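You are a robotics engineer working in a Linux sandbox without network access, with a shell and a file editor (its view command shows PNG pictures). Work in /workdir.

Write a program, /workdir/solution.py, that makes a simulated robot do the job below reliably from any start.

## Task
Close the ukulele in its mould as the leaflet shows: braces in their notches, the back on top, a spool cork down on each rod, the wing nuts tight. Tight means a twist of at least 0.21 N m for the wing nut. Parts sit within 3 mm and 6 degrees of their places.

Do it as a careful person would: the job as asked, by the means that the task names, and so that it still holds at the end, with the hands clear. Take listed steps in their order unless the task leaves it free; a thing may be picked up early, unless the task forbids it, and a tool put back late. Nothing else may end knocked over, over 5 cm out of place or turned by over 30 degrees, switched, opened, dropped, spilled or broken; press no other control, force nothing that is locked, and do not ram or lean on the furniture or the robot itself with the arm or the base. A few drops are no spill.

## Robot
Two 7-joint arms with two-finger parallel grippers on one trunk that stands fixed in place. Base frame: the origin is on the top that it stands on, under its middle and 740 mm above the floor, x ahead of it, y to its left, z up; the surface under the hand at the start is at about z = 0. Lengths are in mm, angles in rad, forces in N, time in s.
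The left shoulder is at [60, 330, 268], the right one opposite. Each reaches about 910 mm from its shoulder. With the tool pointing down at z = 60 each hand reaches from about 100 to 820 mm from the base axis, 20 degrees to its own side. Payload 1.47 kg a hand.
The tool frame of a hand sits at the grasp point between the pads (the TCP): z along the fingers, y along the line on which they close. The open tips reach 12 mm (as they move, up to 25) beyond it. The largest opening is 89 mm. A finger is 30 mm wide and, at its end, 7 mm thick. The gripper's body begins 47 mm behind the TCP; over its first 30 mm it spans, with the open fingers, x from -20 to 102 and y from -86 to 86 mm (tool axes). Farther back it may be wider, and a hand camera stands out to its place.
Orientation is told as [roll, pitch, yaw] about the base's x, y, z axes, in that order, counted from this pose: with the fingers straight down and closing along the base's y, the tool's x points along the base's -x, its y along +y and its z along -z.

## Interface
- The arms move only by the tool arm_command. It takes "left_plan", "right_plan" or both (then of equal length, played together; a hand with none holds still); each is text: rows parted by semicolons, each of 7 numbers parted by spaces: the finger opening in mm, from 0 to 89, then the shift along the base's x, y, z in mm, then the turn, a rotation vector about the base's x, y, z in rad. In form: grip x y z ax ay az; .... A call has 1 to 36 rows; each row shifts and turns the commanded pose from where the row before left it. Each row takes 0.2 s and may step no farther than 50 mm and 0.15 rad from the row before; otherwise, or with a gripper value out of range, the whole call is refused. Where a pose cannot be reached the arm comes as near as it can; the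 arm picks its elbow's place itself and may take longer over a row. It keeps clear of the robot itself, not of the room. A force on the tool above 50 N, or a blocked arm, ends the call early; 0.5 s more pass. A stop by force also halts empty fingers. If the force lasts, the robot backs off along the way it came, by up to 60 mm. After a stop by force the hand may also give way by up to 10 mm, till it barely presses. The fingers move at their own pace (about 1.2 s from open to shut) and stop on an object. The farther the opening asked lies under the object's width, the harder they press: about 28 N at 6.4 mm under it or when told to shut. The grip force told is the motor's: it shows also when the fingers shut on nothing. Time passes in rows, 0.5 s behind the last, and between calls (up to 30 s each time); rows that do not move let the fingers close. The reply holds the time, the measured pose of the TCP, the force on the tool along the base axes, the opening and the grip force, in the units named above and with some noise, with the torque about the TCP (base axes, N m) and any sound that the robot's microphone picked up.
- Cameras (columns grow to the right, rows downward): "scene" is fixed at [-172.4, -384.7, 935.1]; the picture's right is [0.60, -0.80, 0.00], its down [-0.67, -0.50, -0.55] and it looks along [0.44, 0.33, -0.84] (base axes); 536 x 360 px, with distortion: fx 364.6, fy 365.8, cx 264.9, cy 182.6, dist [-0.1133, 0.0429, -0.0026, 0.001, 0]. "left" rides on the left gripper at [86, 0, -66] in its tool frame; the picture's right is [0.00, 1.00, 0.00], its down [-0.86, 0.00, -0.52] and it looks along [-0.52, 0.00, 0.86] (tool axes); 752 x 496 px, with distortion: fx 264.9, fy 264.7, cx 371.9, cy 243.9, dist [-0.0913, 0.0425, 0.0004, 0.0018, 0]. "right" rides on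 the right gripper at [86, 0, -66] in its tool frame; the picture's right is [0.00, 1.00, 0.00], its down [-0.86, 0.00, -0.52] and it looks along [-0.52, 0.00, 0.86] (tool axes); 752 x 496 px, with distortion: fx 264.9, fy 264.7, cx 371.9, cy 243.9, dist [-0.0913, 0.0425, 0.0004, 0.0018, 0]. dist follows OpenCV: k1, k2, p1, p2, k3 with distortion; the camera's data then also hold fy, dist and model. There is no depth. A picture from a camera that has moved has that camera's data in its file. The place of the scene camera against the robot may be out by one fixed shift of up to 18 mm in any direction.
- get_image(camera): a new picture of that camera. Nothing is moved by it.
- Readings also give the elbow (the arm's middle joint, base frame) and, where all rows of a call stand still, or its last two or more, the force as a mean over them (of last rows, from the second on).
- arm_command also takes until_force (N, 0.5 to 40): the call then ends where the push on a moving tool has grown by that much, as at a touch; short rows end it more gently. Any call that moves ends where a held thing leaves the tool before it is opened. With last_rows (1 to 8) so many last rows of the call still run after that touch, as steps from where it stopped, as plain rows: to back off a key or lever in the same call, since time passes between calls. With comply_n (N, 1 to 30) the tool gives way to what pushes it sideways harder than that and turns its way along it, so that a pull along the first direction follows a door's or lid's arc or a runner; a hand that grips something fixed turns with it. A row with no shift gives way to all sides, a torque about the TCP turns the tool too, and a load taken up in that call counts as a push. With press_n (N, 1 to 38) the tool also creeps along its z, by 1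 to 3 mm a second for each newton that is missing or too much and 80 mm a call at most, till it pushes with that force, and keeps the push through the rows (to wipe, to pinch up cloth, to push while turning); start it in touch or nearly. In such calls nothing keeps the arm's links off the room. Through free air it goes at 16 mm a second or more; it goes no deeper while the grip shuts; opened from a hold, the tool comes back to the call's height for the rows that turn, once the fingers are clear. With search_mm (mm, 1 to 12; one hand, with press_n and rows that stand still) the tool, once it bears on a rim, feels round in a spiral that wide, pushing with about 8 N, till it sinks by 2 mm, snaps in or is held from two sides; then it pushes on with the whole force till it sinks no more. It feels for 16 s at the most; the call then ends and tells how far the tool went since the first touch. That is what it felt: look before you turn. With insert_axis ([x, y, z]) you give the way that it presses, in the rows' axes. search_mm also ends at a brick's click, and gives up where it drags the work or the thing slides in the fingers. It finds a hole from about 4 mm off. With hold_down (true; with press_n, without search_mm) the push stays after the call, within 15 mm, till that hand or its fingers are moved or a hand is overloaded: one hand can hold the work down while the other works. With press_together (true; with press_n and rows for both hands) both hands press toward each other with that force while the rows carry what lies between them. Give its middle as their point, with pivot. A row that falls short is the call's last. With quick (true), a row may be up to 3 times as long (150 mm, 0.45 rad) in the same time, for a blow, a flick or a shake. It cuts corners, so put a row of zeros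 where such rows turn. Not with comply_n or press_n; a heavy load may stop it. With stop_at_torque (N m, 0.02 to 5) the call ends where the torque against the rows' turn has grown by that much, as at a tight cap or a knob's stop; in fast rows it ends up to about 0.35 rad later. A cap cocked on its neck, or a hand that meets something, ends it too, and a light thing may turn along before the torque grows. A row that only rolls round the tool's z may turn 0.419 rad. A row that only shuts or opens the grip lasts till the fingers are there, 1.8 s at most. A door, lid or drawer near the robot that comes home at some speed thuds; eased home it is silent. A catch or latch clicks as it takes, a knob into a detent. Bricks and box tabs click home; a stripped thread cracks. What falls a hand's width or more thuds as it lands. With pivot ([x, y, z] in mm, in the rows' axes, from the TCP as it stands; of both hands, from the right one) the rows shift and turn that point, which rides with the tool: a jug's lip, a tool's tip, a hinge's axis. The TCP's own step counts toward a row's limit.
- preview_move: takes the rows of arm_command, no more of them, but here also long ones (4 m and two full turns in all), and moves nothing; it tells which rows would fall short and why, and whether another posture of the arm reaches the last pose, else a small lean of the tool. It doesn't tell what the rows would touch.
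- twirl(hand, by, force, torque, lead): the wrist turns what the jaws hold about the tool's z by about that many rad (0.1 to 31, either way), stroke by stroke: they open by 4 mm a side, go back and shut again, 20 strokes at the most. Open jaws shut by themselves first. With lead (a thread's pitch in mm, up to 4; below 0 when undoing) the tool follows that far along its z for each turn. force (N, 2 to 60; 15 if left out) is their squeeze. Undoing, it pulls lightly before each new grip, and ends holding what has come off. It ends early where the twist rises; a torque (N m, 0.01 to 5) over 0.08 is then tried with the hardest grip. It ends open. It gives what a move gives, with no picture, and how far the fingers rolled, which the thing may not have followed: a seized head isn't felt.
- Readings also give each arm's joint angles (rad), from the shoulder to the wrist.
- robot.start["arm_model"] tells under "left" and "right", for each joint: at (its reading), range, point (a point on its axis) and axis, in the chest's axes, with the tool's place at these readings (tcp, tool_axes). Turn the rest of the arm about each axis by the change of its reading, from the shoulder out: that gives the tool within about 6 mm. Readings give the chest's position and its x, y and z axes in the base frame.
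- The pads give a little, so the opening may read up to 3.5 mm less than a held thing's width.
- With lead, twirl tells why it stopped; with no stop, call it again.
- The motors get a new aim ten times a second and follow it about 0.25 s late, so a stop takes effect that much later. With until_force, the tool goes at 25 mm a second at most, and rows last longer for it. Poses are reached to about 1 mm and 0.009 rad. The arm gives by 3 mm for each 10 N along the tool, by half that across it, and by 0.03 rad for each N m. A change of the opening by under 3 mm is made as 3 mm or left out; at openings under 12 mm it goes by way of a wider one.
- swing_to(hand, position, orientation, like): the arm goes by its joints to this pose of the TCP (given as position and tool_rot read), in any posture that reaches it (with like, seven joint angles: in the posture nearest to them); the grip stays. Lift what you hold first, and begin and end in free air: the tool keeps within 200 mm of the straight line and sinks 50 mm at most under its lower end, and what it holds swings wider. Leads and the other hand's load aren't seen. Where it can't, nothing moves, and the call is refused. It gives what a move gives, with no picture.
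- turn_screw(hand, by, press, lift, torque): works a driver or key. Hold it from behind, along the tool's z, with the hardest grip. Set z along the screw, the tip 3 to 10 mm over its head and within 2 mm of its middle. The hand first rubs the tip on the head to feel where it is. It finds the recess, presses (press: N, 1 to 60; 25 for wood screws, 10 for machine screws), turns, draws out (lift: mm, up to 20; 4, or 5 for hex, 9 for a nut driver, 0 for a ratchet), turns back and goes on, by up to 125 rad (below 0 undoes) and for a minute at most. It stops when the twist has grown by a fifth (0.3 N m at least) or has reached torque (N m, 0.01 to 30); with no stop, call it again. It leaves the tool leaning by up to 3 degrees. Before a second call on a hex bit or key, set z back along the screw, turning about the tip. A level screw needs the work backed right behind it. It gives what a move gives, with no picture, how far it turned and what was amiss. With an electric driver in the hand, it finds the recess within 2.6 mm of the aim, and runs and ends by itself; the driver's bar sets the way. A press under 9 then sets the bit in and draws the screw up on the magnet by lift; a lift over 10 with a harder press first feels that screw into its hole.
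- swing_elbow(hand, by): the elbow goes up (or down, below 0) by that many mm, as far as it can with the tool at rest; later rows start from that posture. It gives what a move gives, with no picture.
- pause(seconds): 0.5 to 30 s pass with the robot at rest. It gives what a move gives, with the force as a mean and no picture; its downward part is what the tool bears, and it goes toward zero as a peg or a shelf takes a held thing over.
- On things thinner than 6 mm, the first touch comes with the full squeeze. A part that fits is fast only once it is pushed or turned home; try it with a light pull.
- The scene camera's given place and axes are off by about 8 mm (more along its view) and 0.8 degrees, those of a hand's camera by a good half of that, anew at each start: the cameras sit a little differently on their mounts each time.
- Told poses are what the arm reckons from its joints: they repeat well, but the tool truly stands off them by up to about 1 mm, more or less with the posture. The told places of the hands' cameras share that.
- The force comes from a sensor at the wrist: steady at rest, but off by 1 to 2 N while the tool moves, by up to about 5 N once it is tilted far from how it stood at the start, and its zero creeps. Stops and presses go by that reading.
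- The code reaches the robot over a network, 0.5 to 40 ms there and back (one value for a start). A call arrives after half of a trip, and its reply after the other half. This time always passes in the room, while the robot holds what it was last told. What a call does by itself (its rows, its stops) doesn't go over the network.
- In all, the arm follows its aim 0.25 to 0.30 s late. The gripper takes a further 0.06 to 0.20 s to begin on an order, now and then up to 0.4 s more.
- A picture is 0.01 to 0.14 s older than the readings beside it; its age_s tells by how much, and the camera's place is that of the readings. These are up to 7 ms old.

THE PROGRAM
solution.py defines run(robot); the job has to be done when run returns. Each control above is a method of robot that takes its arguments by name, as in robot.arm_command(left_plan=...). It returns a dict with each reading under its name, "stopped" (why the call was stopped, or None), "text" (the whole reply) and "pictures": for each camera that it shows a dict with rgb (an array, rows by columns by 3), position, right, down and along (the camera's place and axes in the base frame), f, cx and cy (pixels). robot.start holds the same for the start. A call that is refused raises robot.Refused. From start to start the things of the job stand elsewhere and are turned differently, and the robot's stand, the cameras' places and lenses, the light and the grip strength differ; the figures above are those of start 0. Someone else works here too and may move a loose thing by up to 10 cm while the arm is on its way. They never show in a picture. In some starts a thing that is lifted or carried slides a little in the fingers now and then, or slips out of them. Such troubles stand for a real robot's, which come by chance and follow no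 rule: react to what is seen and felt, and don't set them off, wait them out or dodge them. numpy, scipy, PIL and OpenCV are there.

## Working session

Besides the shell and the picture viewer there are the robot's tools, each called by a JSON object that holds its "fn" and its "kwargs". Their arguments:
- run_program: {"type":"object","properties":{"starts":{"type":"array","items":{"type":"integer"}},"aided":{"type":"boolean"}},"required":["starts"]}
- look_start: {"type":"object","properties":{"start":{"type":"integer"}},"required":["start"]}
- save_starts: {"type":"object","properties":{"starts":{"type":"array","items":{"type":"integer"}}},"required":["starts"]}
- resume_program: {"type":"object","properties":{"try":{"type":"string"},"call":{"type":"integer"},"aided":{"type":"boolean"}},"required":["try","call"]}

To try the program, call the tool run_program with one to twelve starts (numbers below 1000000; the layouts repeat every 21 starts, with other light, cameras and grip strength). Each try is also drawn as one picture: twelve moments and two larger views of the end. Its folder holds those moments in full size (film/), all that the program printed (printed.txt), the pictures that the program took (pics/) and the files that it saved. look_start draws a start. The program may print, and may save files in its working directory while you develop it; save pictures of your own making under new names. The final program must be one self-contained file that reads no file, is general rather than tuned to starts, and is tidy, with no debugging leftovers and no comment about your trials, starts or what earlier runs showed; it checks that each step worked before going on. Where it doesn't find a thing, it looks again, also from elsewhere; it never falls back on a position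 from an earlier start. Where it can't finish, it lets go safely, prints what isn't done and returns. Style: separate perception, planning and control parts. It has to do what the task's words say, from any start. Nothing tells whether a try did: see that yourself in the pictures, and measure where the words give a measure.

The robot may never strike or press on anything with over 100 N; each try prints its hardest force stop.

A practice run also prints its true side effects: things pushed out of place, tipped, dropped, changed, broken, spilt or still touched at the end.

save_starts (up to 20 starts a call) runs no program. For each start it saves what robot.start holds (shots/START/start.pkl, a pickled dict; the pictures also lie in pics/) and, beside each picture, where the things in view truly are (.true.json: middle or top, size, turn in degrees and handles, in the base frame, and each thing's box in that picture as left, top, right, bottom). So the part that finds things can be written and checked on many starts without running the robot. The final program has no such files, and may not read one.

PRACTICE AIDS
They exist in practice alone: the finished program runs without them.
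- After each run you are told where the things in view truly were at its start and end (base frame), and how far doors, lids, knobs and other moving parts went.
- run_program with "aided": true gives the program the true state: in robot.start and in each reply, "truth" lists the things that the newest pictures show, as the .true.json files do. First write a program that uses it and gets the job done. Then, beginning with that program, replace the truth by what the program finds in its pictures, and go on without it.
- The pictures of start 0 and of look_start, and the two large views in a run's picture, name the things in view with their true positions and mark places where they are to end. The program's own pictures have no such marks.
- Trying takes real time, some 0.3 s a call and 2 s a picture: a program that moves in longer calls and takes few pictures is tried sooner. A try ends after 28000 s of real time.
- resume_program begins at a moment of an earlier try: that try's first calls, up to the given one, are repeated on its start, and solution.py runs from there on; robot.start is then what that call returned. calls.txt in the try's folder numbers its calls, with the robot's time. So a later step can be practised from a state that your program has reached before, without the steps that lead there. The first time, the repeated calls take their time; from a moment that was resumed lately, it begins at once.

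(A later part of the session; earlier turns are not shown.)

View /workdir/v/a.png

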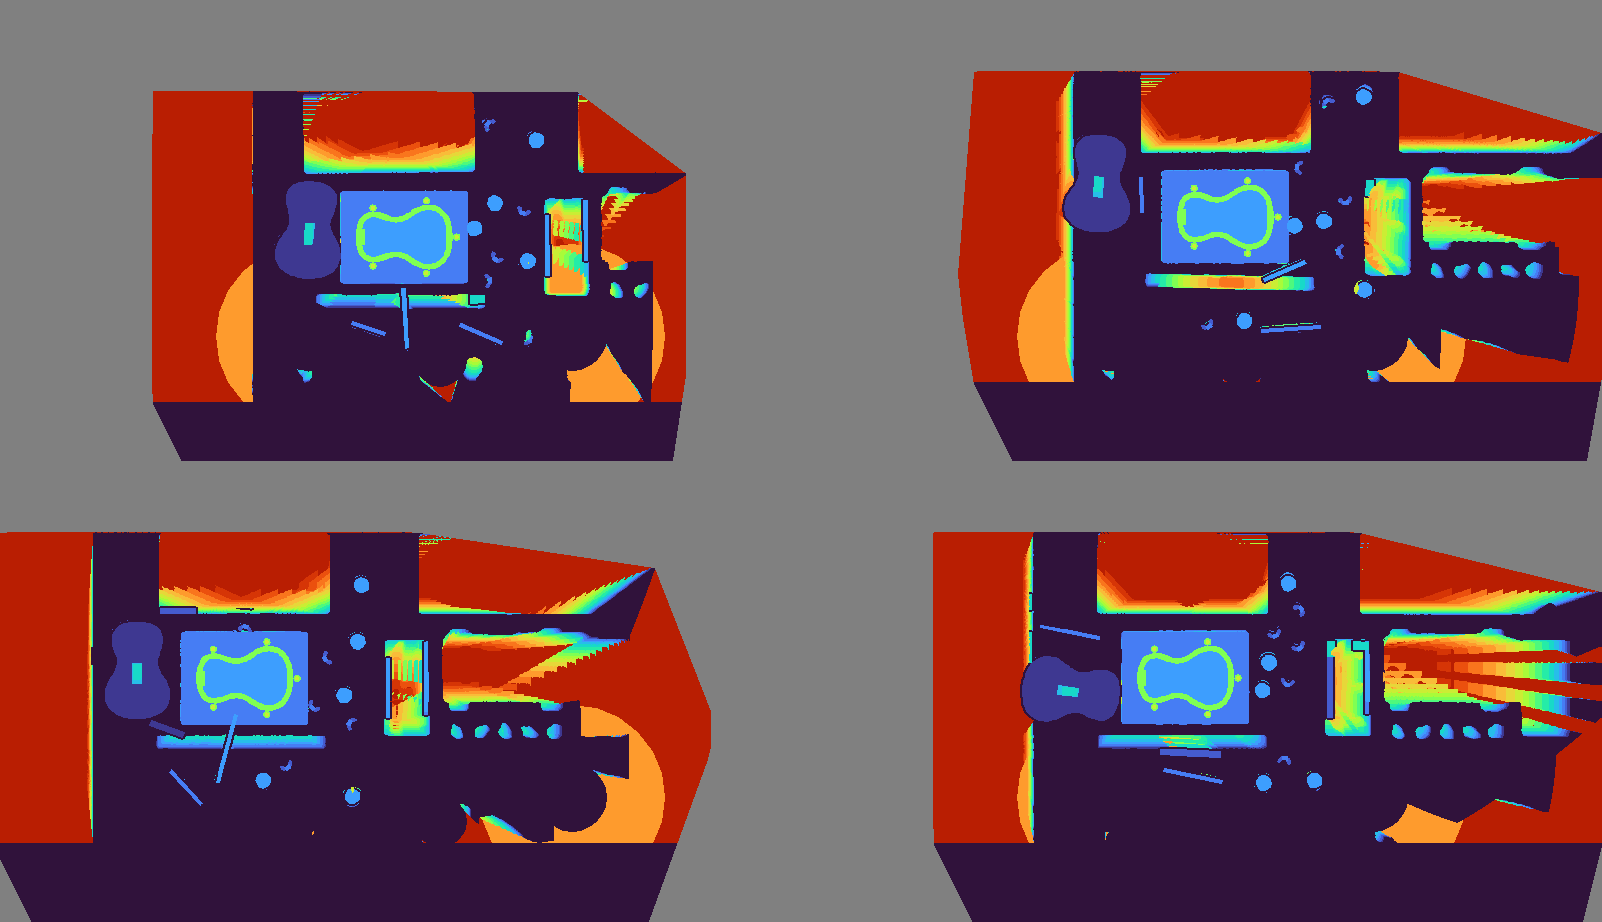

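```bash
cd /workdir; ls; wc -l src/*.py dev/*.py
```

```text
dev
dump.py
pics
runs
shots
solution.py
src
start0
v
   121 src/10_head.py
   110 src/20_robot.py
   107 src/30_things.py
    17 src/35_grid.py
   197 src/40_picture.py
   176 src/50_find.py
    91 src/55_bench.py
   130 src/60_space.py
   949 dev/_all.py
     1 dev/am.py
     1 dev/am2.py
    13 dev/c1.py
    10 dev/c2.py
    18 dev/c3.py
    36 dev/c4.py
    41 dev/c5.py
    24 dev/e1.py
    33 dev/e2.py
    26 dev/e3.py
    20 dev/e4.py
    31 dev/e5.py
    24 dev/e6.py
    12 dev/fake.py
    13 dev/g1.py
    79 dev/kin.py
    42 dev/lib0.py
    35 dev/lib1.py
    49 dev/load.py
     6 dev/m1.py
    33 dev/m2.py
    16 dev/mont.py
    14 dev/o2.py
    26 dev/o3.py
    18 dev/o4.py
    32 dev/ortho.py
    25 dev/rec.py
    67 dev/sfm.py
    22 dev/sph.py
    38 dev/sph2.py
     8 dev/t1.py
    57 dev/x1.py
  2768 total
```

```bash
cd /workdir; cat src/10_head.py src/20_robot.py src/30_things.py src/35_grid.py
```

```text
"""Close the ukulele in its mould: braces, back, clamp spools, wing nuts.

Lengths are in mm and angles in rad. A pose is a 4 x 4 matrix in the robot's base frame.
The file has five parts: geometry, models, perception, planning and control.
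"""
import itertools
import math
from dataclasses import dataclass, field

import cv2
import numpy as np
from scipy.interpolate import CubicSpline
from scipy.ndimage import gaussian_filter1d
from scipy.sparse.csgraph import dijkstra
from scipy.spatial.transform import Rotation

# ======================================================================================
# Geometry
# ======================================================================================

X, Y, Z = np.eye(3)
POINTING_DOWN = np.diag([-1.0, 1.0, -1.0, 1.0])


def dot(a, b):
    return (a * b).sum(-1)


def norm(v):
    return np.linalg.norm(v, axis=-1)


def unit(v):
    return v / np.maximum(norm(v), 1e-9)[..., None]


def wrap(angle, period=2 * math.pi):
    return (angle + period / 2) % period - period / 2


def spin(axis, angle):
    """Rotation matrices about one unit axis, for an array of angles."""
    x, y, z = axis
    k = np.array([[0, -z, y], [z, 0, -x], [-y, x, 0.0]])
    angle = np.asarray(angle, float)[..., None, None]
    return np.eye(3) + np.sin(angle) * k + (1 - np.cos(angle)) * (k @ k)


def rotate(R, v):
    return (R @ np.asarray(v, float)[..., None])[..., 0]


def transposed(R):
    return np.swapaxes(R, -1, -2)


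def angle_about(axis, a, b):
    """The turn about the axis that brings a toward b."""
    return np.arctan2(dot(np.cross(a, b), axis), dot(a, b) - dot(a, axis) * dot(b, axis))


def triad(a, b):
    """Axes with the first one along a and the second one toward b."""
    a, c = unit(a), unit(np.cross(a, b))
    return np.stack([a, np.cross(c, a), c], -1)


def pose(position=(0, 0, 0), R=np.eye(3)):
    T = np.eye(4)
    T[:3, :3], T[:3, 3] = R, position
    return T


def shift(x=0.0, y=0.0, z=0.0):
    return pose((x, y, z))


def turn(axis, angle):
    return pose(R=spin(axis, angle))


def twist(values):
    """The pose for a shift and a rotation vector."""
    return pose(values[:3], cv2.Rodrigues(np.array(values[3:], float))[0])


def inverse(T):
    return pose(-T[:3, :3].T @ T[:3, 3], T[:3, :3].T)


def carry(T, points):
    return np.asarray(points, float) @ T[:3, :3].T + T[:3, 3]


def place(T):
    return T[:3, 3]


def heading(T):
    return math.atan2(T[1, 0], T[0, 0])


def difference(A, B):
    """The shift and the rotation vector, in base axes, that lead from pose A to pose B."""
    return place(B) - place(A), Rotation.from_matrix(B[:3, :3] @ A[:3, :3].T).as_rotvec()


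def tool_pose(position, yaw=0.0, pitch=0.0, roll=0.0):
    """The tool pointing down, then rolled, pitched (camera upward) and turned."""
    return pose(position) @ turn(Z, yaw) @ turn(Y, pitch) @ turn(X, roll) @ POINTING_DOWN


def circle(radius, z=0.0, count=24):
    a = np.arange(count) * 2 * math.pi / count
    return np.stack([radius * np.cos(a), radius * np.sin(a), np.full(count, float(z))], -1)


def corners(xs, ys, zs):
    return np.array(list(itertools.product(xs, ys, zs)), float)


# ======================================================================================
# Models: the robot
# ======================================================================================

# Balls that cover the right arm with all joints at zero: link, place from the shoulder, radius.
ARM_BALLS = np.array([
    (0, 0, 0, -250, 62), (0, 0, 0, -205, 56), (0, 0, 0, -160, 52), (0, 0, 0, -110, 52),
    (1, 0, 0, -55, 52), (1, 0, 0, 0, 55), (1, 0, 45, 0, 52),
    (2, 0, 85, 0, 50), (2, 0, 85, 55, 45), (2, 0, 60, 105, 45), (2, 0, 10, 145, 48),
    (3, 0, 0, 200, 48), (3, 20, 0, 250, 48), (3, 52, 0, 293, 50), (3, 52, -40, 293, 48),
    (4, 52, -75, 293, 45), (4, 15, -75, 340, 42), (4, -20, -45, 385, 42), (4, -25, 0, 425, 45),
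    (5, -25, 0, 480, 42), (5, -25, -20, 530, 42), (5, -25, -55, 580, 36), (5, -25, -60, 635, 40),
    (6, -25, 0, 635, 42), (6, -65, 0, 635, 42), (6, -101, 0, 635, 44), (6, -101, 0, 690, 40)], float)
CAMERA_POST = np.array([(0, 0, z, 48) for z in range(20, 120, 30)]
                       + [(0, 0, z, 36) for z in range(140, 900, 35)], float)
CAMERA_IN_TOOL = pose((86, 0, -66), np.array([[0, 1, 0], [-0.856, 0, -0.517], [-0.517, 0, 0.856]]).T)
FULLY_OPEN = 88.0


def finger_reach(opening):
    """How far the finger tips stand beyond the TCP: they swing on parallel links."""
    return 12 + math.sqrt(55 ** 2 - (35.465 - (88.9 - opening) / 2) ** 2) - 42.04


def finger_box(opening, side):
    """The corners of one finger's blade in the tool frame."""
    tip, inner = finger_reach(opening), opening / 2
    return np.vstack([corners((-15, 15), (inner, inner + 7), (tip,)),
                      corners((-15, 15), (inner, inner + 12), (tip - 42,))]) * (1, side, 1)


def tool_balls(opening):
    """Balls (x, y, z, radius) that cover the gripper and its camera, in the tool frame."""
    tip, inner = finger_reach(opening), opening / 2
    half = [(x, inner + y, tip, 0) for x in (-15, -5, 5, 15) for y in (0, 7)]
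    half += [(x, inner + r, tip - back, r) for x in (-11, 0, 11) for back, r in ((11, 4.5), (23, 5.5), (35, 6))]
    half += [(0, inner + 10, tip - 50, 17), (0, inner + 24, tip - 60, 12), (0, inner + 37, tip - 70, 12)]
    half += [(x, y, -57, 14) for x in (-15, 15) for y in (13, 38)]
    half += [(0, 24, -80, 33), (0, 18, -110, 38), (0, 8, -140, 41), (-44, 6, -92, 17), (-44, 6, -112, 17),
             (87, 8, -73, 20), (96, 8, -82, 20)]
    half = np.array(half, float)
    return np.vstack([half, half * (1, -1, 1, 1), [(0, 0, -175, 39), (58, 0, -108, 16)]])


class Arm:
    """Forward and inverse kinematics of one arm, and the balls that cover it."""

    def __init__(self, model, chest, mirrored):
        self.limits = np.array(model['range'])
        self.axes = unit(rotate(chest[:3, :3], model['axis']))
        self.points = carry(chest, model['point'])
        links = self.links(-np.array(model['at']))
        self.tool = links[7] @ chest @ pose(model['tcp'], np.array(model['tool_axes']).T)
        self.axes = rotate(links[1:, :3, :3], self.axes)
        self.points = rotate(links[1:, :3, :3], self.points) + links[1:, :3, 3]
        self.ball_links = ARM_BALLS[:, 0].astype(int)
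        self.ball_places = ARM_BALLS[:, 1:4] * (1, -1 if mirrored else 1, 1) + self.points[0]

    def links(self, q):
        """How the foot and the seven links are displaced at the joint angles q."""
        q = np.asarray(q, float)
        T = np.tile(np.eye(4), q.shape[:-1] + (8, 1, 1))
        for j in range(7):
            R = spin(self.axes[j], q[..., j])
            T[..., j + 1, :3, :3], T[..., j + 1, :3, 3] = R, self.points[j] - rotate(R, self.points[j])
            T[..., j + 1, :, :] = T[..., j, :, :] @ T[..., j + 1, :, :]
        return T

    def forward(self, q):
        return self.links(q)[..., 7, :, :] @ self.tool

    def balls(self, q):
        """The middles of the arm's balls and the tool's pose at the joint angles q."""
        links = self.links(q)
        T = links[..., self.ball_links, :, :]
        return rotate(T[..., :3, :3], self.ball_places) + T[..., :3, 3], links[..., 7, :, :] @ self.tool

    def postures(self, T, step=0.04, margin=0.13):
        """All joint angles that reach the pose T, in closed form for each angle of the last joint."""
        ax, pt = self.axes, self.points
        q7 = np.arange(self.limits[6, 0] + margin, self.limits[6, 1] - margin, step)
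        last = T @ inverse(self.tool)
        R7 = last[:3, :3]
        R6 = R7 @ spin(ax[6], -q7)
        reach = carry(last, pt[6]) + R6 @ (pt[4] - pt[6]) - pt[0]
        upper, fore = pt[0] - pt[3], pt[4] - pt[3]
        bend = (upper @ upper + fore @ fore - dot(reach, reach)) / (2 * norm(upper) * norm(fore))
        found = []
        with np.errstate(invalid='ignore', divide='ignore'):
            q4 = (angle_about(ax[3], fore, upper) - np.arccos(bend) + 1.0) % (2 * math.pi) - 1.0
            R4 = spin(ax[3], q4)
            reach0, forearm0, wrist, a = R4 @ fore - upper, R4 @ ax[4], R6 @ ax[5], unit(reach)
            along, slant = dot(unit(reach0), forearm0), dot(a, wrist)
            b = unit(wrist - slant[:, None] * a)
            across = -along * slant / np.sqrt(1 - slant ** 2)
            rest = np.sqrt(1 - along ** 2 - across ** 2)
            for side in (1, -1):
                forearm = along[:, None] * a + across[:, None] * b + side * rest[:, None] * np.cross(a, b)
                R3 = triad(reach, forearm) @ transposed(triad(reach0, forearm0))
                q5 = angle_about(ax[4], ax[5], rotate(transposed(R3 @ R4), wrist))
                q6 = angle_about(ax[5], ax[6], rotate(transposed(R3 @ R4 @ spin(ax[4], q5)), R7 @ ax[6]))
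                for lean in (1, -1):
                    q2 = lean * np.arccos(np.clip(dot(R3 @ ax[2], ax[2]), -1, 1))
                    q1 = angle_about(ax[0], spin(ax[1], q2) @ ax[2], R3 @ ax[2])
                    q3 = angle_about(ax[2], ax[1], rotate(transposed(spin(ax[0], q1) @ spin(ax[1], q2)), R3 @ ax[1]))
                    found.append(np.stack([q1, q2, q3, q4, q5, q6, q7], -1))
            q = np.concatenate(found)
            return q[((q > self.limits[:, 0] + margin) & (q < self.limits[:, 1] - margin)).all(1)]


# ======================================================================================
# Models: the mould and the parts
# ======================================================================================

# Weights on the logarithms of red, green and blue.
WARM = np.array([1.0, 0.0, -1.0])
YELLOW = np.array([-0.7, 2.8, -2.1])
RED = np.array([2.0, -2.0, 0.0])
BRIGHT = np.array([0.0, 1.0, 0.0])


@dataclass
class Shape:
    """What a thing shows: convex solids, and closed flat lines (clockwise from above), each with
    the tint in which its inside stands out. Covers are solids that only hide the others."""
    solids: list
    tint: np.ndarray
    lines: list = field(default_factory=list)
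    covers: list = field(default_factory=list)


def body_line(outward, z):
    """The ukulele's outline, so far outside its lining; y points to the neck."""
    degrees = [0, 12, 22, 30, 38, 46, 54, 62, 70, 78, 88, 100, 112, 122, 132, 142, 154, 166, 180]
    radii = [116.8, 117.1, 115.6, 109.3, 95.7, 75.6, 59.7, 52.4, 49.2, 48.4, 50.1, 56.7, 72.0, 88.7, 102.7,
             112.7, 117.1, 117.1, 116.8]
    a = np.arange(-180, 180, 3.0)
    radius = CubicSpline(degrees, radii, bc_type='clamped')(abs(a))
    line = np.stack([radius * np.sin(np.radians(a)), radius * np.cos(np.radians(a)), np.full(len(a), z)], -1)
    return line + outward * np.cross(Z, unit(np.roll(line, -1, 0) - np.roll(line, 1, 0)))


def cylinder(radius, low, high):
    return np.vstack([circle(radius, low), circle(radius, high)])


def wing(side):
    profile = [(6.5, 1.8), (10.7, 3.3), (16.3, 10), (16.3, 15), (12.8, 16.8), (8.8, 15), (5.5, 8.5)]
    return np.array([(side * x, y, z) for x, z in profile for y in (-1.3, 1.3)])


BOARD_TOP, BODY_FLOOR, RIM, ROD_TIP = 14.0, 16.0, 69.5, 97.0
BOARD = corners((-112, 112), (-155, 155), (0, BOARD_TOP))
RODS = np.array([(72.3, 78.3), (-72.3, 78.3), (90.7, -55.3), (-90.7, -55.3), (0, -131.2)])
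MOULD_FITTINGS = ([(circle(8) + (*rod, 0), RIM) for rod in RODS] + [(circle(4) + (*rod, 0), ROD_TIP) for rod in RODS]
                  + [(np.array([(-18, a, 0), (-18, b, 0), (18, b, 0), (18, a, 0)]), RIM) for a, b in ((100, 116), (-116, -106))])
MOULD = Shape([BOARD], WARM,
              [(body_line(0, RIM), BRIGHT), (circle(22, 16)[::-1] + (0, 41, 0), -BRIGHT)],
              [np.vstack([body_line(3, BOARD_TOP), body_line(3, RIM)])])


@dataclass(eq=False)
class Kind:
    """A kind of part. Its colour is given against the mat's, as ranges of warmth, green and light.
    Its rests are the poses in which it can lie on a flat top; the first one is the upright one."""
    name: str
    shape: Shape
    colour: tuple
    rests: list
    yaw_period: float
    looseness: tuple

    @property
    def points(self):
        return np.vstack(self.shape.solids + self.shape.covers + [line for line, _ in self.shape.lines])


def brace(name, length):
    face = np.array([(-1, -1), (-1, 1), (1, 1), (1, -1)]) * (length / 2, 1)
    faces = [carry(turn(X, k * math.pi / 2), np.c_[face * (1, wide), np.full(4, high)])
             for k, (wide, high) in enumerate([(3.5, 6.5), (6.5, 3.5)] * 2)]
    shape = Shape([corners((-length / 2, length / 2), (-3.5, 3.5), (-6.5, 6.5))], WARM, [(f, BRIGHT) for f in faces])
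    return Kind(name, shape, ((0.4, 0.9), (0.0, 0.13), (0.36, 2)),
                [shift(z=6.5), shift(z=3.5) @ turn(X, math.pi / 2)], math.pi, (3, 0.08, 0.04))


HANDLE = corners((-11, 11), (-33.5, 16.5), (2.5, 27))
BRACES = [brace('long brace', 149), brace('middle brace', 113), brace('short brace', 87)]
BACK = Kind('back', Shape([], WARM, [(body_line(4, 2.5), RED)], [HANDLE]),
            ((0.6, 1.5), (-0.3, -0.06), (-1, 0.5)), [shift()], 2 * math.pi, (1, 0.01, 0.01))
SPOOL = Kind('spool', Shape([cylinder(18.5, -9, 9)], WARM, [(circle(3.6, 9)[::-1], -BRIGHT), (circle(3.6, -9), -BRIGHT)]),
             ((0.78, 1.4), (-0.05, 0.11), (-0.7, 0.7)),
             [shift(z=9), shift(z=18.5) @ turn(X, math.pi / 2)], math.pi, (0.7, 0.02, 0.02))
NUT = Kind('wing nut', Shape([cylinder(6.5, 0, 8.3), wing(1), wing(-1)], (WARM + YELLOW) / 2),
           ((0.55, 2), (0.11, 0.6), (-1, 2)),
           [shift(), shift(0, 8.5, 6.5) @ turn(X, math.pi / 2)], 2 * math.pi, (0.7, 0.03, 0.08))


@dataclass(eq=False)
class Part:
    """A part that was seen: where, in which of its rests, on how high a top, and how surely (0 to 1)."""
    kind: Kind
    pose: np.ndarray
    rest: int = 0
    floor: float = 0.0
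    belief: float = 0.0

    @property
    def points(self):
        return carry(self.pose, self.kind.points)

    @property
    def spot(self):
        """The frame on the top under it, with x along the part's own x."""
        return self.pose @ inverse(self.kind.rests[self.rest])


class Grid:
    """A regular grid over a rectangle of the bench."""

    def __init__(self, low, high, step):
        self.low, self.step = np.array(low, float), step
        xs, ys = (np.arange(a, b + step / 2, step) for a, b in zip(low, high))
        self.xy = np.stack(np.meshgrid(xs, ys, indexing='ij'), -1)
        self.shape = self.xy.shape[:2]

    def at(self, z):
        return np.dstack([self.xy, np.broadcast_to(z, self.shape)])

    def cell(self, points):
        index = np.rint((np.asarray(points)[..., :2] - self.low) / self.step).astype(int)
        return index[..., 0].clip(0, self.shape[0] - 1), index[..., 1].clip(0, self.shape[1] - 1)
```

```bash
cd /workdir; cat src/40_picture.py src/50_find.py
```

```text
# ======================================================================================
# Perception: pictures, and fitting shapes to them
# ======================================================================================

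MAT = ((-0.14, 0.11), (-0.05, 0.05), (-0.9, 0.7))


def told_pose(data):
    axes = Rotation.from_matrix(np.array([data['right'], data['down'], data['along']]).T)
    return pose(data['position'], axes.as_matrix())


@dataclass
class Camera:
    """What is told and what has been learnt about one hand's camera."""
    mount: np.ndarray
    correction: np.ndarray = field(default_factory=lambda: np.eye(4))
    mat_colour: np.ndarray = field(default_factory=lambda: np.zeros(3))


class Picture:
    """One picture of a hand's camera, with what the robot itself hides in it."""

    def __init__(self, data, camera, opening, robot_balls):
        self.camera = camera
        self.told_pose = told_pose(data)
        self.focus = np.array([data['f'], data.get('fy', data['f'])])
        self.middle = np.array([data['cx'], data['cy']])
        self.distortion = data.get('dist', np.zeros(5))
        self.rgb, self.opening, self.robot_balls = data['rgb'], opening, robot_balls
        self.develop()

    def develop(self):
        """Works out what shows, where the mat is, and the colours against the mat's near them."""
        self.clear = self.not_hidden()
        log = np.log(cv2.GaussianBlur(self.rgb.astype(np.float32), (0, 0), 0.6) + 12)
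        log -= self.camera.mat_colour.astype(np.float32)
        mat = (likeness_to(MAT, cv2.GaussianBlur(log, (0, 0), 0.7)) > 0.5) & (self.clear > 0)
        _, labels, stats, _ = cv2.connectedComponentsWithStats(
            cv2.morphologyEx(mat.astype(np.uint8), cv2.MORPH_OPEN, np.ones((2, 2), np.uint8)), connectivity=4)
        self.mat = (mat & (labels > 0) & (stats[:, cv2.CC_STAT_AREA] > 250)[labels]).astype(np.uint8)
        light, share = (cv2.resize(cv2.GaussianBlur(a[::4, ::4].astype(np.float32), (0, 0), 7), log.shape[1::-1])
                        for a in (log[..., 1] * self.mat, self.mat))
        self.log = log - (light / (share + 0.02))[..., None]

    @property
    def pose(self):
        return self.told_pose @ self.camera.correction

    def pixels(self, points):
        """Where points of the camera's frame show; far outside the picture if they can't."""
        k1, k2, p1, p2, k3 = self.distortion
        n = points[..., :2] / np.maximum(points[..., 2:], 1.0)
        r2 = dot(n, n)[..., None]
        n, r2 = n * np.sqrt(np.minimum(1, 4 / (r2 + 1e-9))), np.minimum(r2, 4)
        skew = np.array([p2, p1])
        n = n * (1 + r2 * (k1 + r2 * (k2 + r2 * k3)) + 2 * dot(n, skew)[..., None]) + r2 * skew
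        return self.middle + self.focus * n

    def project(self, points):
        return self.pixels(carry(inverse(self.pose), points))

    def not_hidden(self):
        clear, opening = np.ones(self.rgb.shape[:2], np.uint8), self.opening
        clear[int(self.middle[1] + 0.76 * self.focus[1]):] = 0
        tip, from_tool = finger_reach(opening), inverse(self.camera.mount @ self.camera.correction)
        for side in (1, -1):
            link = np.vstack([corners((-17, 17), (opening / 2 - 2, opening / 2 + 16), (tip - 36,)),
                              corners((-17, 17), (10, opening / 2 + 50), (tip - 72,))]) * (1, side, 1)
            for solid in (finger_box(opening, side), link):
                paint(clear, self.pixels(carry(from_tool, solid)), 0)
        for ball in self.robot_balls:
            middle = carry(inverse(self.pose), ball[:3])
            if middle[2] > ball[3]:
                paint(clear, self.pixels(middle + circle(ball[3] + 4) @ triad(middle, X)[:, ::-1].T), 0)
        return cv2.erode(clear, np.ones((5, 5), np.uint8), borderValue=0)

    def sample(self, image, pixels, outside=cv2.BORDER_REPLICATE):
        pixels = np.asarray(pixels, np.float32)
        values = cv2.remap(image, pixels if pixels.ndim == 3 else pixels[None], None, cv2.INTER_LINEAR,
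                           borderMode=outside)
        return values if pixels.ndim == 3 else values[0]

    def shows(self, pixels):
        return self.sample(self.clear, pixels, cv2.BORDER_CONSTANT) > 0

    def likeness(self, colour, points):
        """How well the picture fits a colour at some points, and whether it shows them."""
        pixels = self.project(points)
        seen = self.shows(pixels)
        return (likeness_to(colour, self.sample(self.log, pixels)) * seen).astype(np.float32), seen


def likeness_to(colour, log, softness=(0.16, 0.04, 0.16)):
    red, green, blue = np.moveaxis(log, -1, 0)
    likeness = 1.0
    for value, (low, high), soft in zip((red - blue, green - (red + blue) / 2, green), colour, softness):
        likeness = likeness * np.clip(0.5 + np.minimum(value - low, high - value) / soft, 0, 1)
    return likeness


def paint(image, pixels, value):
    """Fills the convex hull of some pixels."""
    cv2.fillConvexPoly(image, cv2.convexHull(np.rint(pixels * 16).astype(np.int32)), value, shift=4)


def within(hull, pixels):
    """Whether pixels lie in a convex polygon."""
    sides, offsets = np.roll(hull, -1, 0) - hull, pixels[:, None] - hull
    return (sides[:, 0] * offsets[..., 1] - sides[:, 1] * offsets[..., 0] >= 0).all(1)


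def edge_points(shape, picture, T, spacing=2.5):
    """Points on the edges that a shape shows, at pose T in the camera's frame.

    Gives their places on the shape, their pixels, the outward directions there, and their tints."""
    def pixels_of(points):
        return picture.pixels(carry(T, points))

    rings = []
    for solid in shape.solids + shape.covers:
        points = carry(T, solid)
        flat = 100 * points[:, :2] / np.maximum(points[:, 2:], 1.0)
        rings.append(solid[cv2.convexHull(flat.astype(np.float32), returnPoints=False)[:, 0]])
    up = (picture.pose @ T)[2, :3]
    lines = [(line, tint) for line, tint in shape.lines if unit(np.cross(np.roll(line, -1, 0), line).sum(0)) @ up > 0.7]
    found = []
    for i, (ring, tint) in enumerate([(ring, shape.tint) for ring in rings[:len(shape.solids)]] + lines):
        ring = np.vstack([ring, ring[:1]])
        run = np.r_[0, np.cumsum(norm(np.diff(pixels_of(ring), axis=0)) + 1e-6)]
        at = np.linspace(0, run[-1], int(np.clip(run[-1] / spacing, 8, 200)), endpoint=False) + 0.5
        points, before, after = (np.stack([np.interp(at + d, run, ring[:, k], period=run[-1]) for k in range(3)], -1)
                                 for d in (0, -1, 1))
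        pixels, along = pixels_of(points), unit(pixels_of(after) - pixels_of(before))
        outward = along[:, ::-1] * (1, -1)
        keep = picture.shows(pixels)
        for j, other in enumerate(rings):
            if i < len(shape.solids) and j != i:
                keep &= ~within(pixels_of(other), pixels + outward)
        found.append((points[keep], pixels[keep], outward[keep], np.tile(tint, (keep.sum(), 1))))
    return [np.concatenate(column) for column in zip(*found)]


def edge_offsets(picture, pixels, outward, tints, reach):
    """How far outward of each pixel the tint falls off, and how steeply."""
    steps = np.arange(-reach - 2, reach + 2.1, 0.5)
    line = pixels[:, None] + outward[:, None] * steps[:, None]
    along = (outward[:, ::-1] * (1, -1))[:, None]
    profile = sum(dot(picture.sample(picture.log, line + k * along), tints[:, None]) for k in (-1, 0, 1)) / 3
    fall = -2 * gaussian_filter1d(profile, 1.2, order=1, mode='nearest')
    inner = fall[:, 1:-1]
    peaks = (inner >= fall[:, :-2]) & (inner > fall[:, 2:]) & picture.shows(line)[:, 1:-1] & (abs(steps[1:-1]) <= reach)
    merit = peaks * np.sqrt(inner.clip(0)) / (1 + (steps[1:-1] / reach) ** 2)
    rows, best = np.arange(len(pixels)), merit.argmax(1) + 1
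    a, b, c = fall[rows, best - 1], fall[rows, best], fall[rows, best + 1]
    return steps[best] + 0.25 * (c - a) / np.maximum(2 * b - a - c, 1e-6), b * (merit.max(1) > 0)


def agreement(shape, picture, T):
    """The share of a shape's edges, at pose T, that the picture bears out; 0 if it shows too few."""
    _, pixels, outward, tints = edge_points(shape, picture, inverse(picture.pose) @ T)
    if len(pixels) < 12:
        return 0.0
    offset, steepness = edge_offsets(picture, pixels, outward, tints, 2)
    return float(np.mean(np.clip(steepness / 0.08, 0, 1) * np.clip(1.75 - abs(offset), 0, 1)))


def fit(shape, pictures, locate, spread, reaches, start=None):
    """Finds the values for which the shape's edges lie on those in the pictures.

    locate(values, picture) is the shape's pose in that camera's frame; the values are expected
    around zero with the given spread. Blur may move all edges a little outward or inward."""
    spread = np.array(spread, float)
    values = np.zeros(len(spread)) if start is None else start
    for reach in reaches:
        slopes, misses, weights = [], [], []
        for picture in pictures:
            points, pixels, outward, tints = edge_points(shape, picture, locate(values, picture))
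            if len(points) < 4:
                continue
            offset, steepness = edge_offsets(picture, pixels, outward, tints, reach)
            moved = [picture.pixels(carry(locate(values + step, picture), points)) for step in np.diag(spread) / 100]
            slopes.append(np.c_[100 * dot(np.array(moved) - pixels, outward).T, np.full(len(points), 0.3)])
            misses.append(offset)
            weights.append(np.clip((steepness - 0.02) / 0.08, 0, 1))
        if not slopes:
            break
        J, miss, weight = np.vstack(slopes), np.concatenate(misses), np.concatenate(weights)
        step = np.zeros(len(spread) + 1)
        for _ in range(5):
            w = 2 * weight / (1 + ((miss - J @ step) / (0.4 * reach)) ** 2) ** 2
            step = np.linalg.solve(J.T @ (J * w[:, None]) + np.eye(len(step)),
                                   J.T @ (w * miss) - np.r_[values / spread, 0])
        values = values + step[:-1] * spread
    return values


# ======================================================================================
# Perception: the mould and the parts
# ======================================================================================

BOARD_COLOUR = ((0.55, 1.5), (-0.3, 0.15), (-2, 1))


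def learn_mat_colour(camera, pictures):
    """The mat is the bluest colour that fills much of the pictures."""
    log = np.log(np.concatenate([cv2.blur(p.rgb, (4, 4))[::4, ::4][p.clear[::4, ::4] > 0] for p in pictures]) + 12.0)
    blue = log[:, 2] - log[:, 0]
    counts, bins = np.histogram(blue, np.arange(-0.5, 1, 0.01))
    counts = gaussian_filter1d(counts / len(blue), 2)
    peaks = np.flatnonzero((counts > 0.005) & (counts >= np.maximum(np.roll(counts, 1), np.roll(counts, -1))))
    camera.mat_colour = np.median(log[abs(blue - bins[peaks[-1]]) < 0.04], 0)
    for picture in pictures:
        picture.develop()


def peaks_of(score, least, apart, most):
    """The cells of the highest local maxima."""
    tops = np.argwhere((score > least) & (score >= cv2.dilate(score, np.ones((apart, apart), np.uint8))))
    kept = []
    for cell in tops[np.argsort(-score[tuple(tops.T)])][:200]:
        if len(kept) < most and all(abs(cell - other).max() > apart / 2 for other in kept):
            kept.append(cell)
    return [tuple(cell) for cell in kept]


def outline_matches(likeness, seen, grid, outline, yaws, rim, least, most):
    """Places where an outline, filled, covers the colour while a rim around it doesn't.

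    Gives (score, spot) pairs; a perfect match scores 1."""
    reach = int((norm(outline).max() + rim) / grid.step) + 2
    margin = 2 * int(rim / grid.step) + 1
    best, best_yaw = np.zeros(grid.shape, np.float32), np.zeros(grid.shape)
    for yaw in yaws:
        inside = np.zeros((2 * reach + 1,) * 2, np.uint8)
        corners_at = carry(turn(Z, yaw), outline)[:, 1::-1] / grid.step + reach
        cv2.fillPoly(inside, [np.rint(corners_at * 16).astype(np.int32)], 1, shift=4)
        around = cv2.dilate(inside, cv2.getStructuringElement(cv2.MORPH_ELLIPSE, (margin, margin))) - inside
        kernel = (inside / inside.sum() - around / around.sum()).astype(np.float32)
        score = cv2.filter2D(likeness + np.float32(0.3) * ~seen, -1, kernel, borderType=cv2.BORDER_REPLICATE)
        best_yaw[score > best], best = yaw, np.maximum(best, score)
    return [(best[cell], shift(*grid.xy[cell]) @ turn(Z, best_yaw[cell]))
            for cell in peaks_of(best, least, 2 * int(12 / grid.step) + 1, most)]


def around(xy, radius, step):
    return Grid(np.array(xy[:2]) - radius, np.array(xy[:2]) + radius, step)


def find_mould(pictures):
    """The mould's pose, roughly, or None."""
    outline = np.array([(-112, -155, 0), (-112, 155, 0), (112, 155, 0), (112, -155, 0)], float)
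    best, least = None, 0.5
    for picture in pictures:
        grid = around(place(picture.pose), 600, 5)
        likeness, seen = picture.likeness(BOARD_COLOUR, grid.at(BOARD_TOP))
        for _, spot in outline_matches(likeness, seen, grid, outline, np.radians(range(0, 180, 5)), 25, 0.35, 2):
            for guess in (spot, spot @ turn(Z, math.pi)):
                T = guess @ twist(fit(MOULD, [picture], lambda v, p: inverse(p.pose) @ guess @ twist(v),
                                      (15, 15, 8, 0.01, 0.01, 0.1), (14, 10, 6, 4, 2, 2)))
                belief = agreement(Shape([], WARM, MOULD.lines), picture, T)
                if belief > least:
                    best, least = shift(*place(T)[:2]) @ turn(Z, heading(T)), belief
    return best


def calibrate(camera, pictures, mould):
    """Fits a camera's place on its hand and the mould's pose, as that hand reckons it, together."""
    def mould_at(v):
        return mould @ shift(v[0], v[1]) @ turn(Z, v[2])

    values = fit(MOULD, pictures, lambda v, p: inverse(p.told_pose @ twist(v[3:])) @ mould_at(v),
                 (6, 6, 0.03, 3, 3, 5, 0.007, 0.007, 0.007), (14, 10, 6, 4, 3, 2, 2))
    camera.correction = twist(values[3:])
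    for picture in pictures:
        picture.develop()
    return mould_at(values)


def refine(part, pictures, reaches=(8, 5, 3, 2, 2)):
    """Moves a lying part to where the pictures show it; it is believed less if it would not lie flat."""
    kind, rest = part.kind, part.kind.rests[part.rest]
    middle = shift(z=carry(rest, kind.points)[:, 2].max() / 2)
    level = shift(*place(part.spot @ middle)[:2], part.floor) @ turn(Z, heading(part.spot)) @ middle

    def pose_at(v):
        return level @ twist(v) @ inverse(middle) @ rest

    spread = np.array([8, 8, *kind.looseness, 0.2])
    start = np.concatenate(difference(np.eye(4), inverse(level) @ part.spot @ middle))
    values = fit(kind.shape, pictures, lambda v, p: inverse(p.pose) @ pose_at(v), spread, reaches, start)
    part.pose = pose_at(values)
    part.belief = (np.mean([agreement(kind.shape, picture, part.pose) for picture in pictures])
                   - 0.05 * max(0, norm(values[2:5] / spread[2:5]) - 3))
    return part


def best_of(guesses, pictures):
    """The guess that the pictures bear out best, refined."""
    guesses = sorted((refine(guess, pictures[:1], (8, 4, 2)) for guess in guesses), key=lambda guess: -guess.belief)
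    return max((refine(guess, pictures, (4, 3, 2, 2)) for guess in guesses[:3]), key=lambda guess: guess.belief)


def brace_spots(picture, grid, floor):
    """Pale bars, each with the kind of brace whose length fits it best."""
    likeness, seen = picture.likeness(BRACES[0].colour, grid.at(floor + 11))
    bar = np.array([(-40, -2.5, 0), (-40, 2.5, 0), (40, 2.5, 0), (40, -2.5, 0)], float)
    run, found = np.arange(-170.0, 171.0), []
    for _, spot in outline_matches(likeness, seen, grid, bar, np.radians(range(0, 180, 6)), 9, 0.33, 12):
        matches = []
        for yaw, side in itertools.product(np.radians((-4, -2, 0, 2, 4)), (-1.5, 0, 1.5)):
            line = spot @ turn(Z, yaw) @ shift(0, side, floor + 11)
            pale, shown = picture.likeness(BRACES[0].colour, carry(line, run[:, None] * X))
            pale = 2 * pale - shown
            for kind in BRACES:
                length = int(np.ptp(kind.points[:, 0]))
                score = np.convolve(pale, np.ones(length), 'same') * (abs(run) < length / 2)
                matches.append((score.max(), length, kind, line @ shift(run[score.argmax()], 0, -11)))
        score, length, kind, spot = max(matches, key=lambda match: match[0])
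        if score > 0.35 * length and all(norm(place(spot) - place(other)) > 12 for _, other in found):
            found.append((kind, spot))
    return found


def guesses_in(picture, kind, middle, radius, floor):
    """For each likely place of such a part in a picture, a list of the ways it may lie there."""
    grid = around(middle, radius, 4 if kind is BACK else 2)
    if kind in BRACES:
        return [[Part(like, spot @ rest, i, floor) for i, rest in enumerate(like.rests)]
                for like, spot in brace_spots(picture, grid, floor)]
    if kind is BACK:
        likeness, seen = picture.likeness(kind.colour, grid.at(floor))
        return [[Part(kind, shift(z=floor) @ spot @ turn(Z, yaw), 0, floor) for yaw in (0, math.pi)] for _, spot in
                outline_matches(likeness, seen, grid, body_line(4, 0), np.radians(range(0, 360, 8)), 16, 0.35, 2)]
    size, least, yaws = (17, 0.33, range(0, 180, 30)) if kind is SPOOL else (14, 0.15, range(0, 360, 30))
    likeness, seen = picture.likeness(kind.colour, grid.at(floor + (11 if kind is SPOOL else 7)))
    return [[Part(kind, shift(z=floor) @ spot @ turn(Z, math.radians(yaw)) @ rest, i, floor)
             for i, rest in enumerate(kind.rests) for yaw in yaws if i or yaw < (1 if kind is SPOOL else 180)]
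            for _, spot in outline_matches(likeness, seen, grid, circle(size), [0], 14, least, 12)]


def is_near(a, b):
    return a.kind is b.kind and norm(place(a.spot) - place(b.spot)) < (60 if a.kind is BACK else 15)


def find_parts(kind, pictures, allowed, floor=0.0, middle=None, radius=330):
    """The parts of a kind (of any length, for braces) on a level top, surest first.

    With several pictures, a part counts only if two of them show it in the same place."""
    found, tried = [], []
    for picture in pictures:
        for guesses in guesses_in(picture, kind, place(picture.pose) if middle is None else middle, radius, floor):
            where = place(guesses[0].spot)
            if not allowed(where) or any(is_near(guesses[0], part) for part in found) \
                    or sum(is_near(guesses[0], part) for part in tried) > 1:
                continue
            tried.append(Part(guesses[0].kind, guesses[0].pose))
            part = best_of(guesses, [picture])
            if part.belief < 0.45:
                continue
            views = sorted((p for p in pictures if p.shows(p.project(where[None]))[0]),
                           key=lambda p: norm(place(p.pose) - where))[:5]
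            if len(pictures) > 1:
                part = best_of(guesses[:2] + [part], views or [picture])
                views = [p for p in views if agreement(part.kind.shape, p, part.pose) > 0.5]
                if len(views) < 2:
                    continue
                refine(part, views[:3], (2, 2))
            if part.belief > 0.55 and not any(is_near(part, other) for other in found):
                found.append(part)
    return sorted(found, key=lambda part: -part.belief)
```

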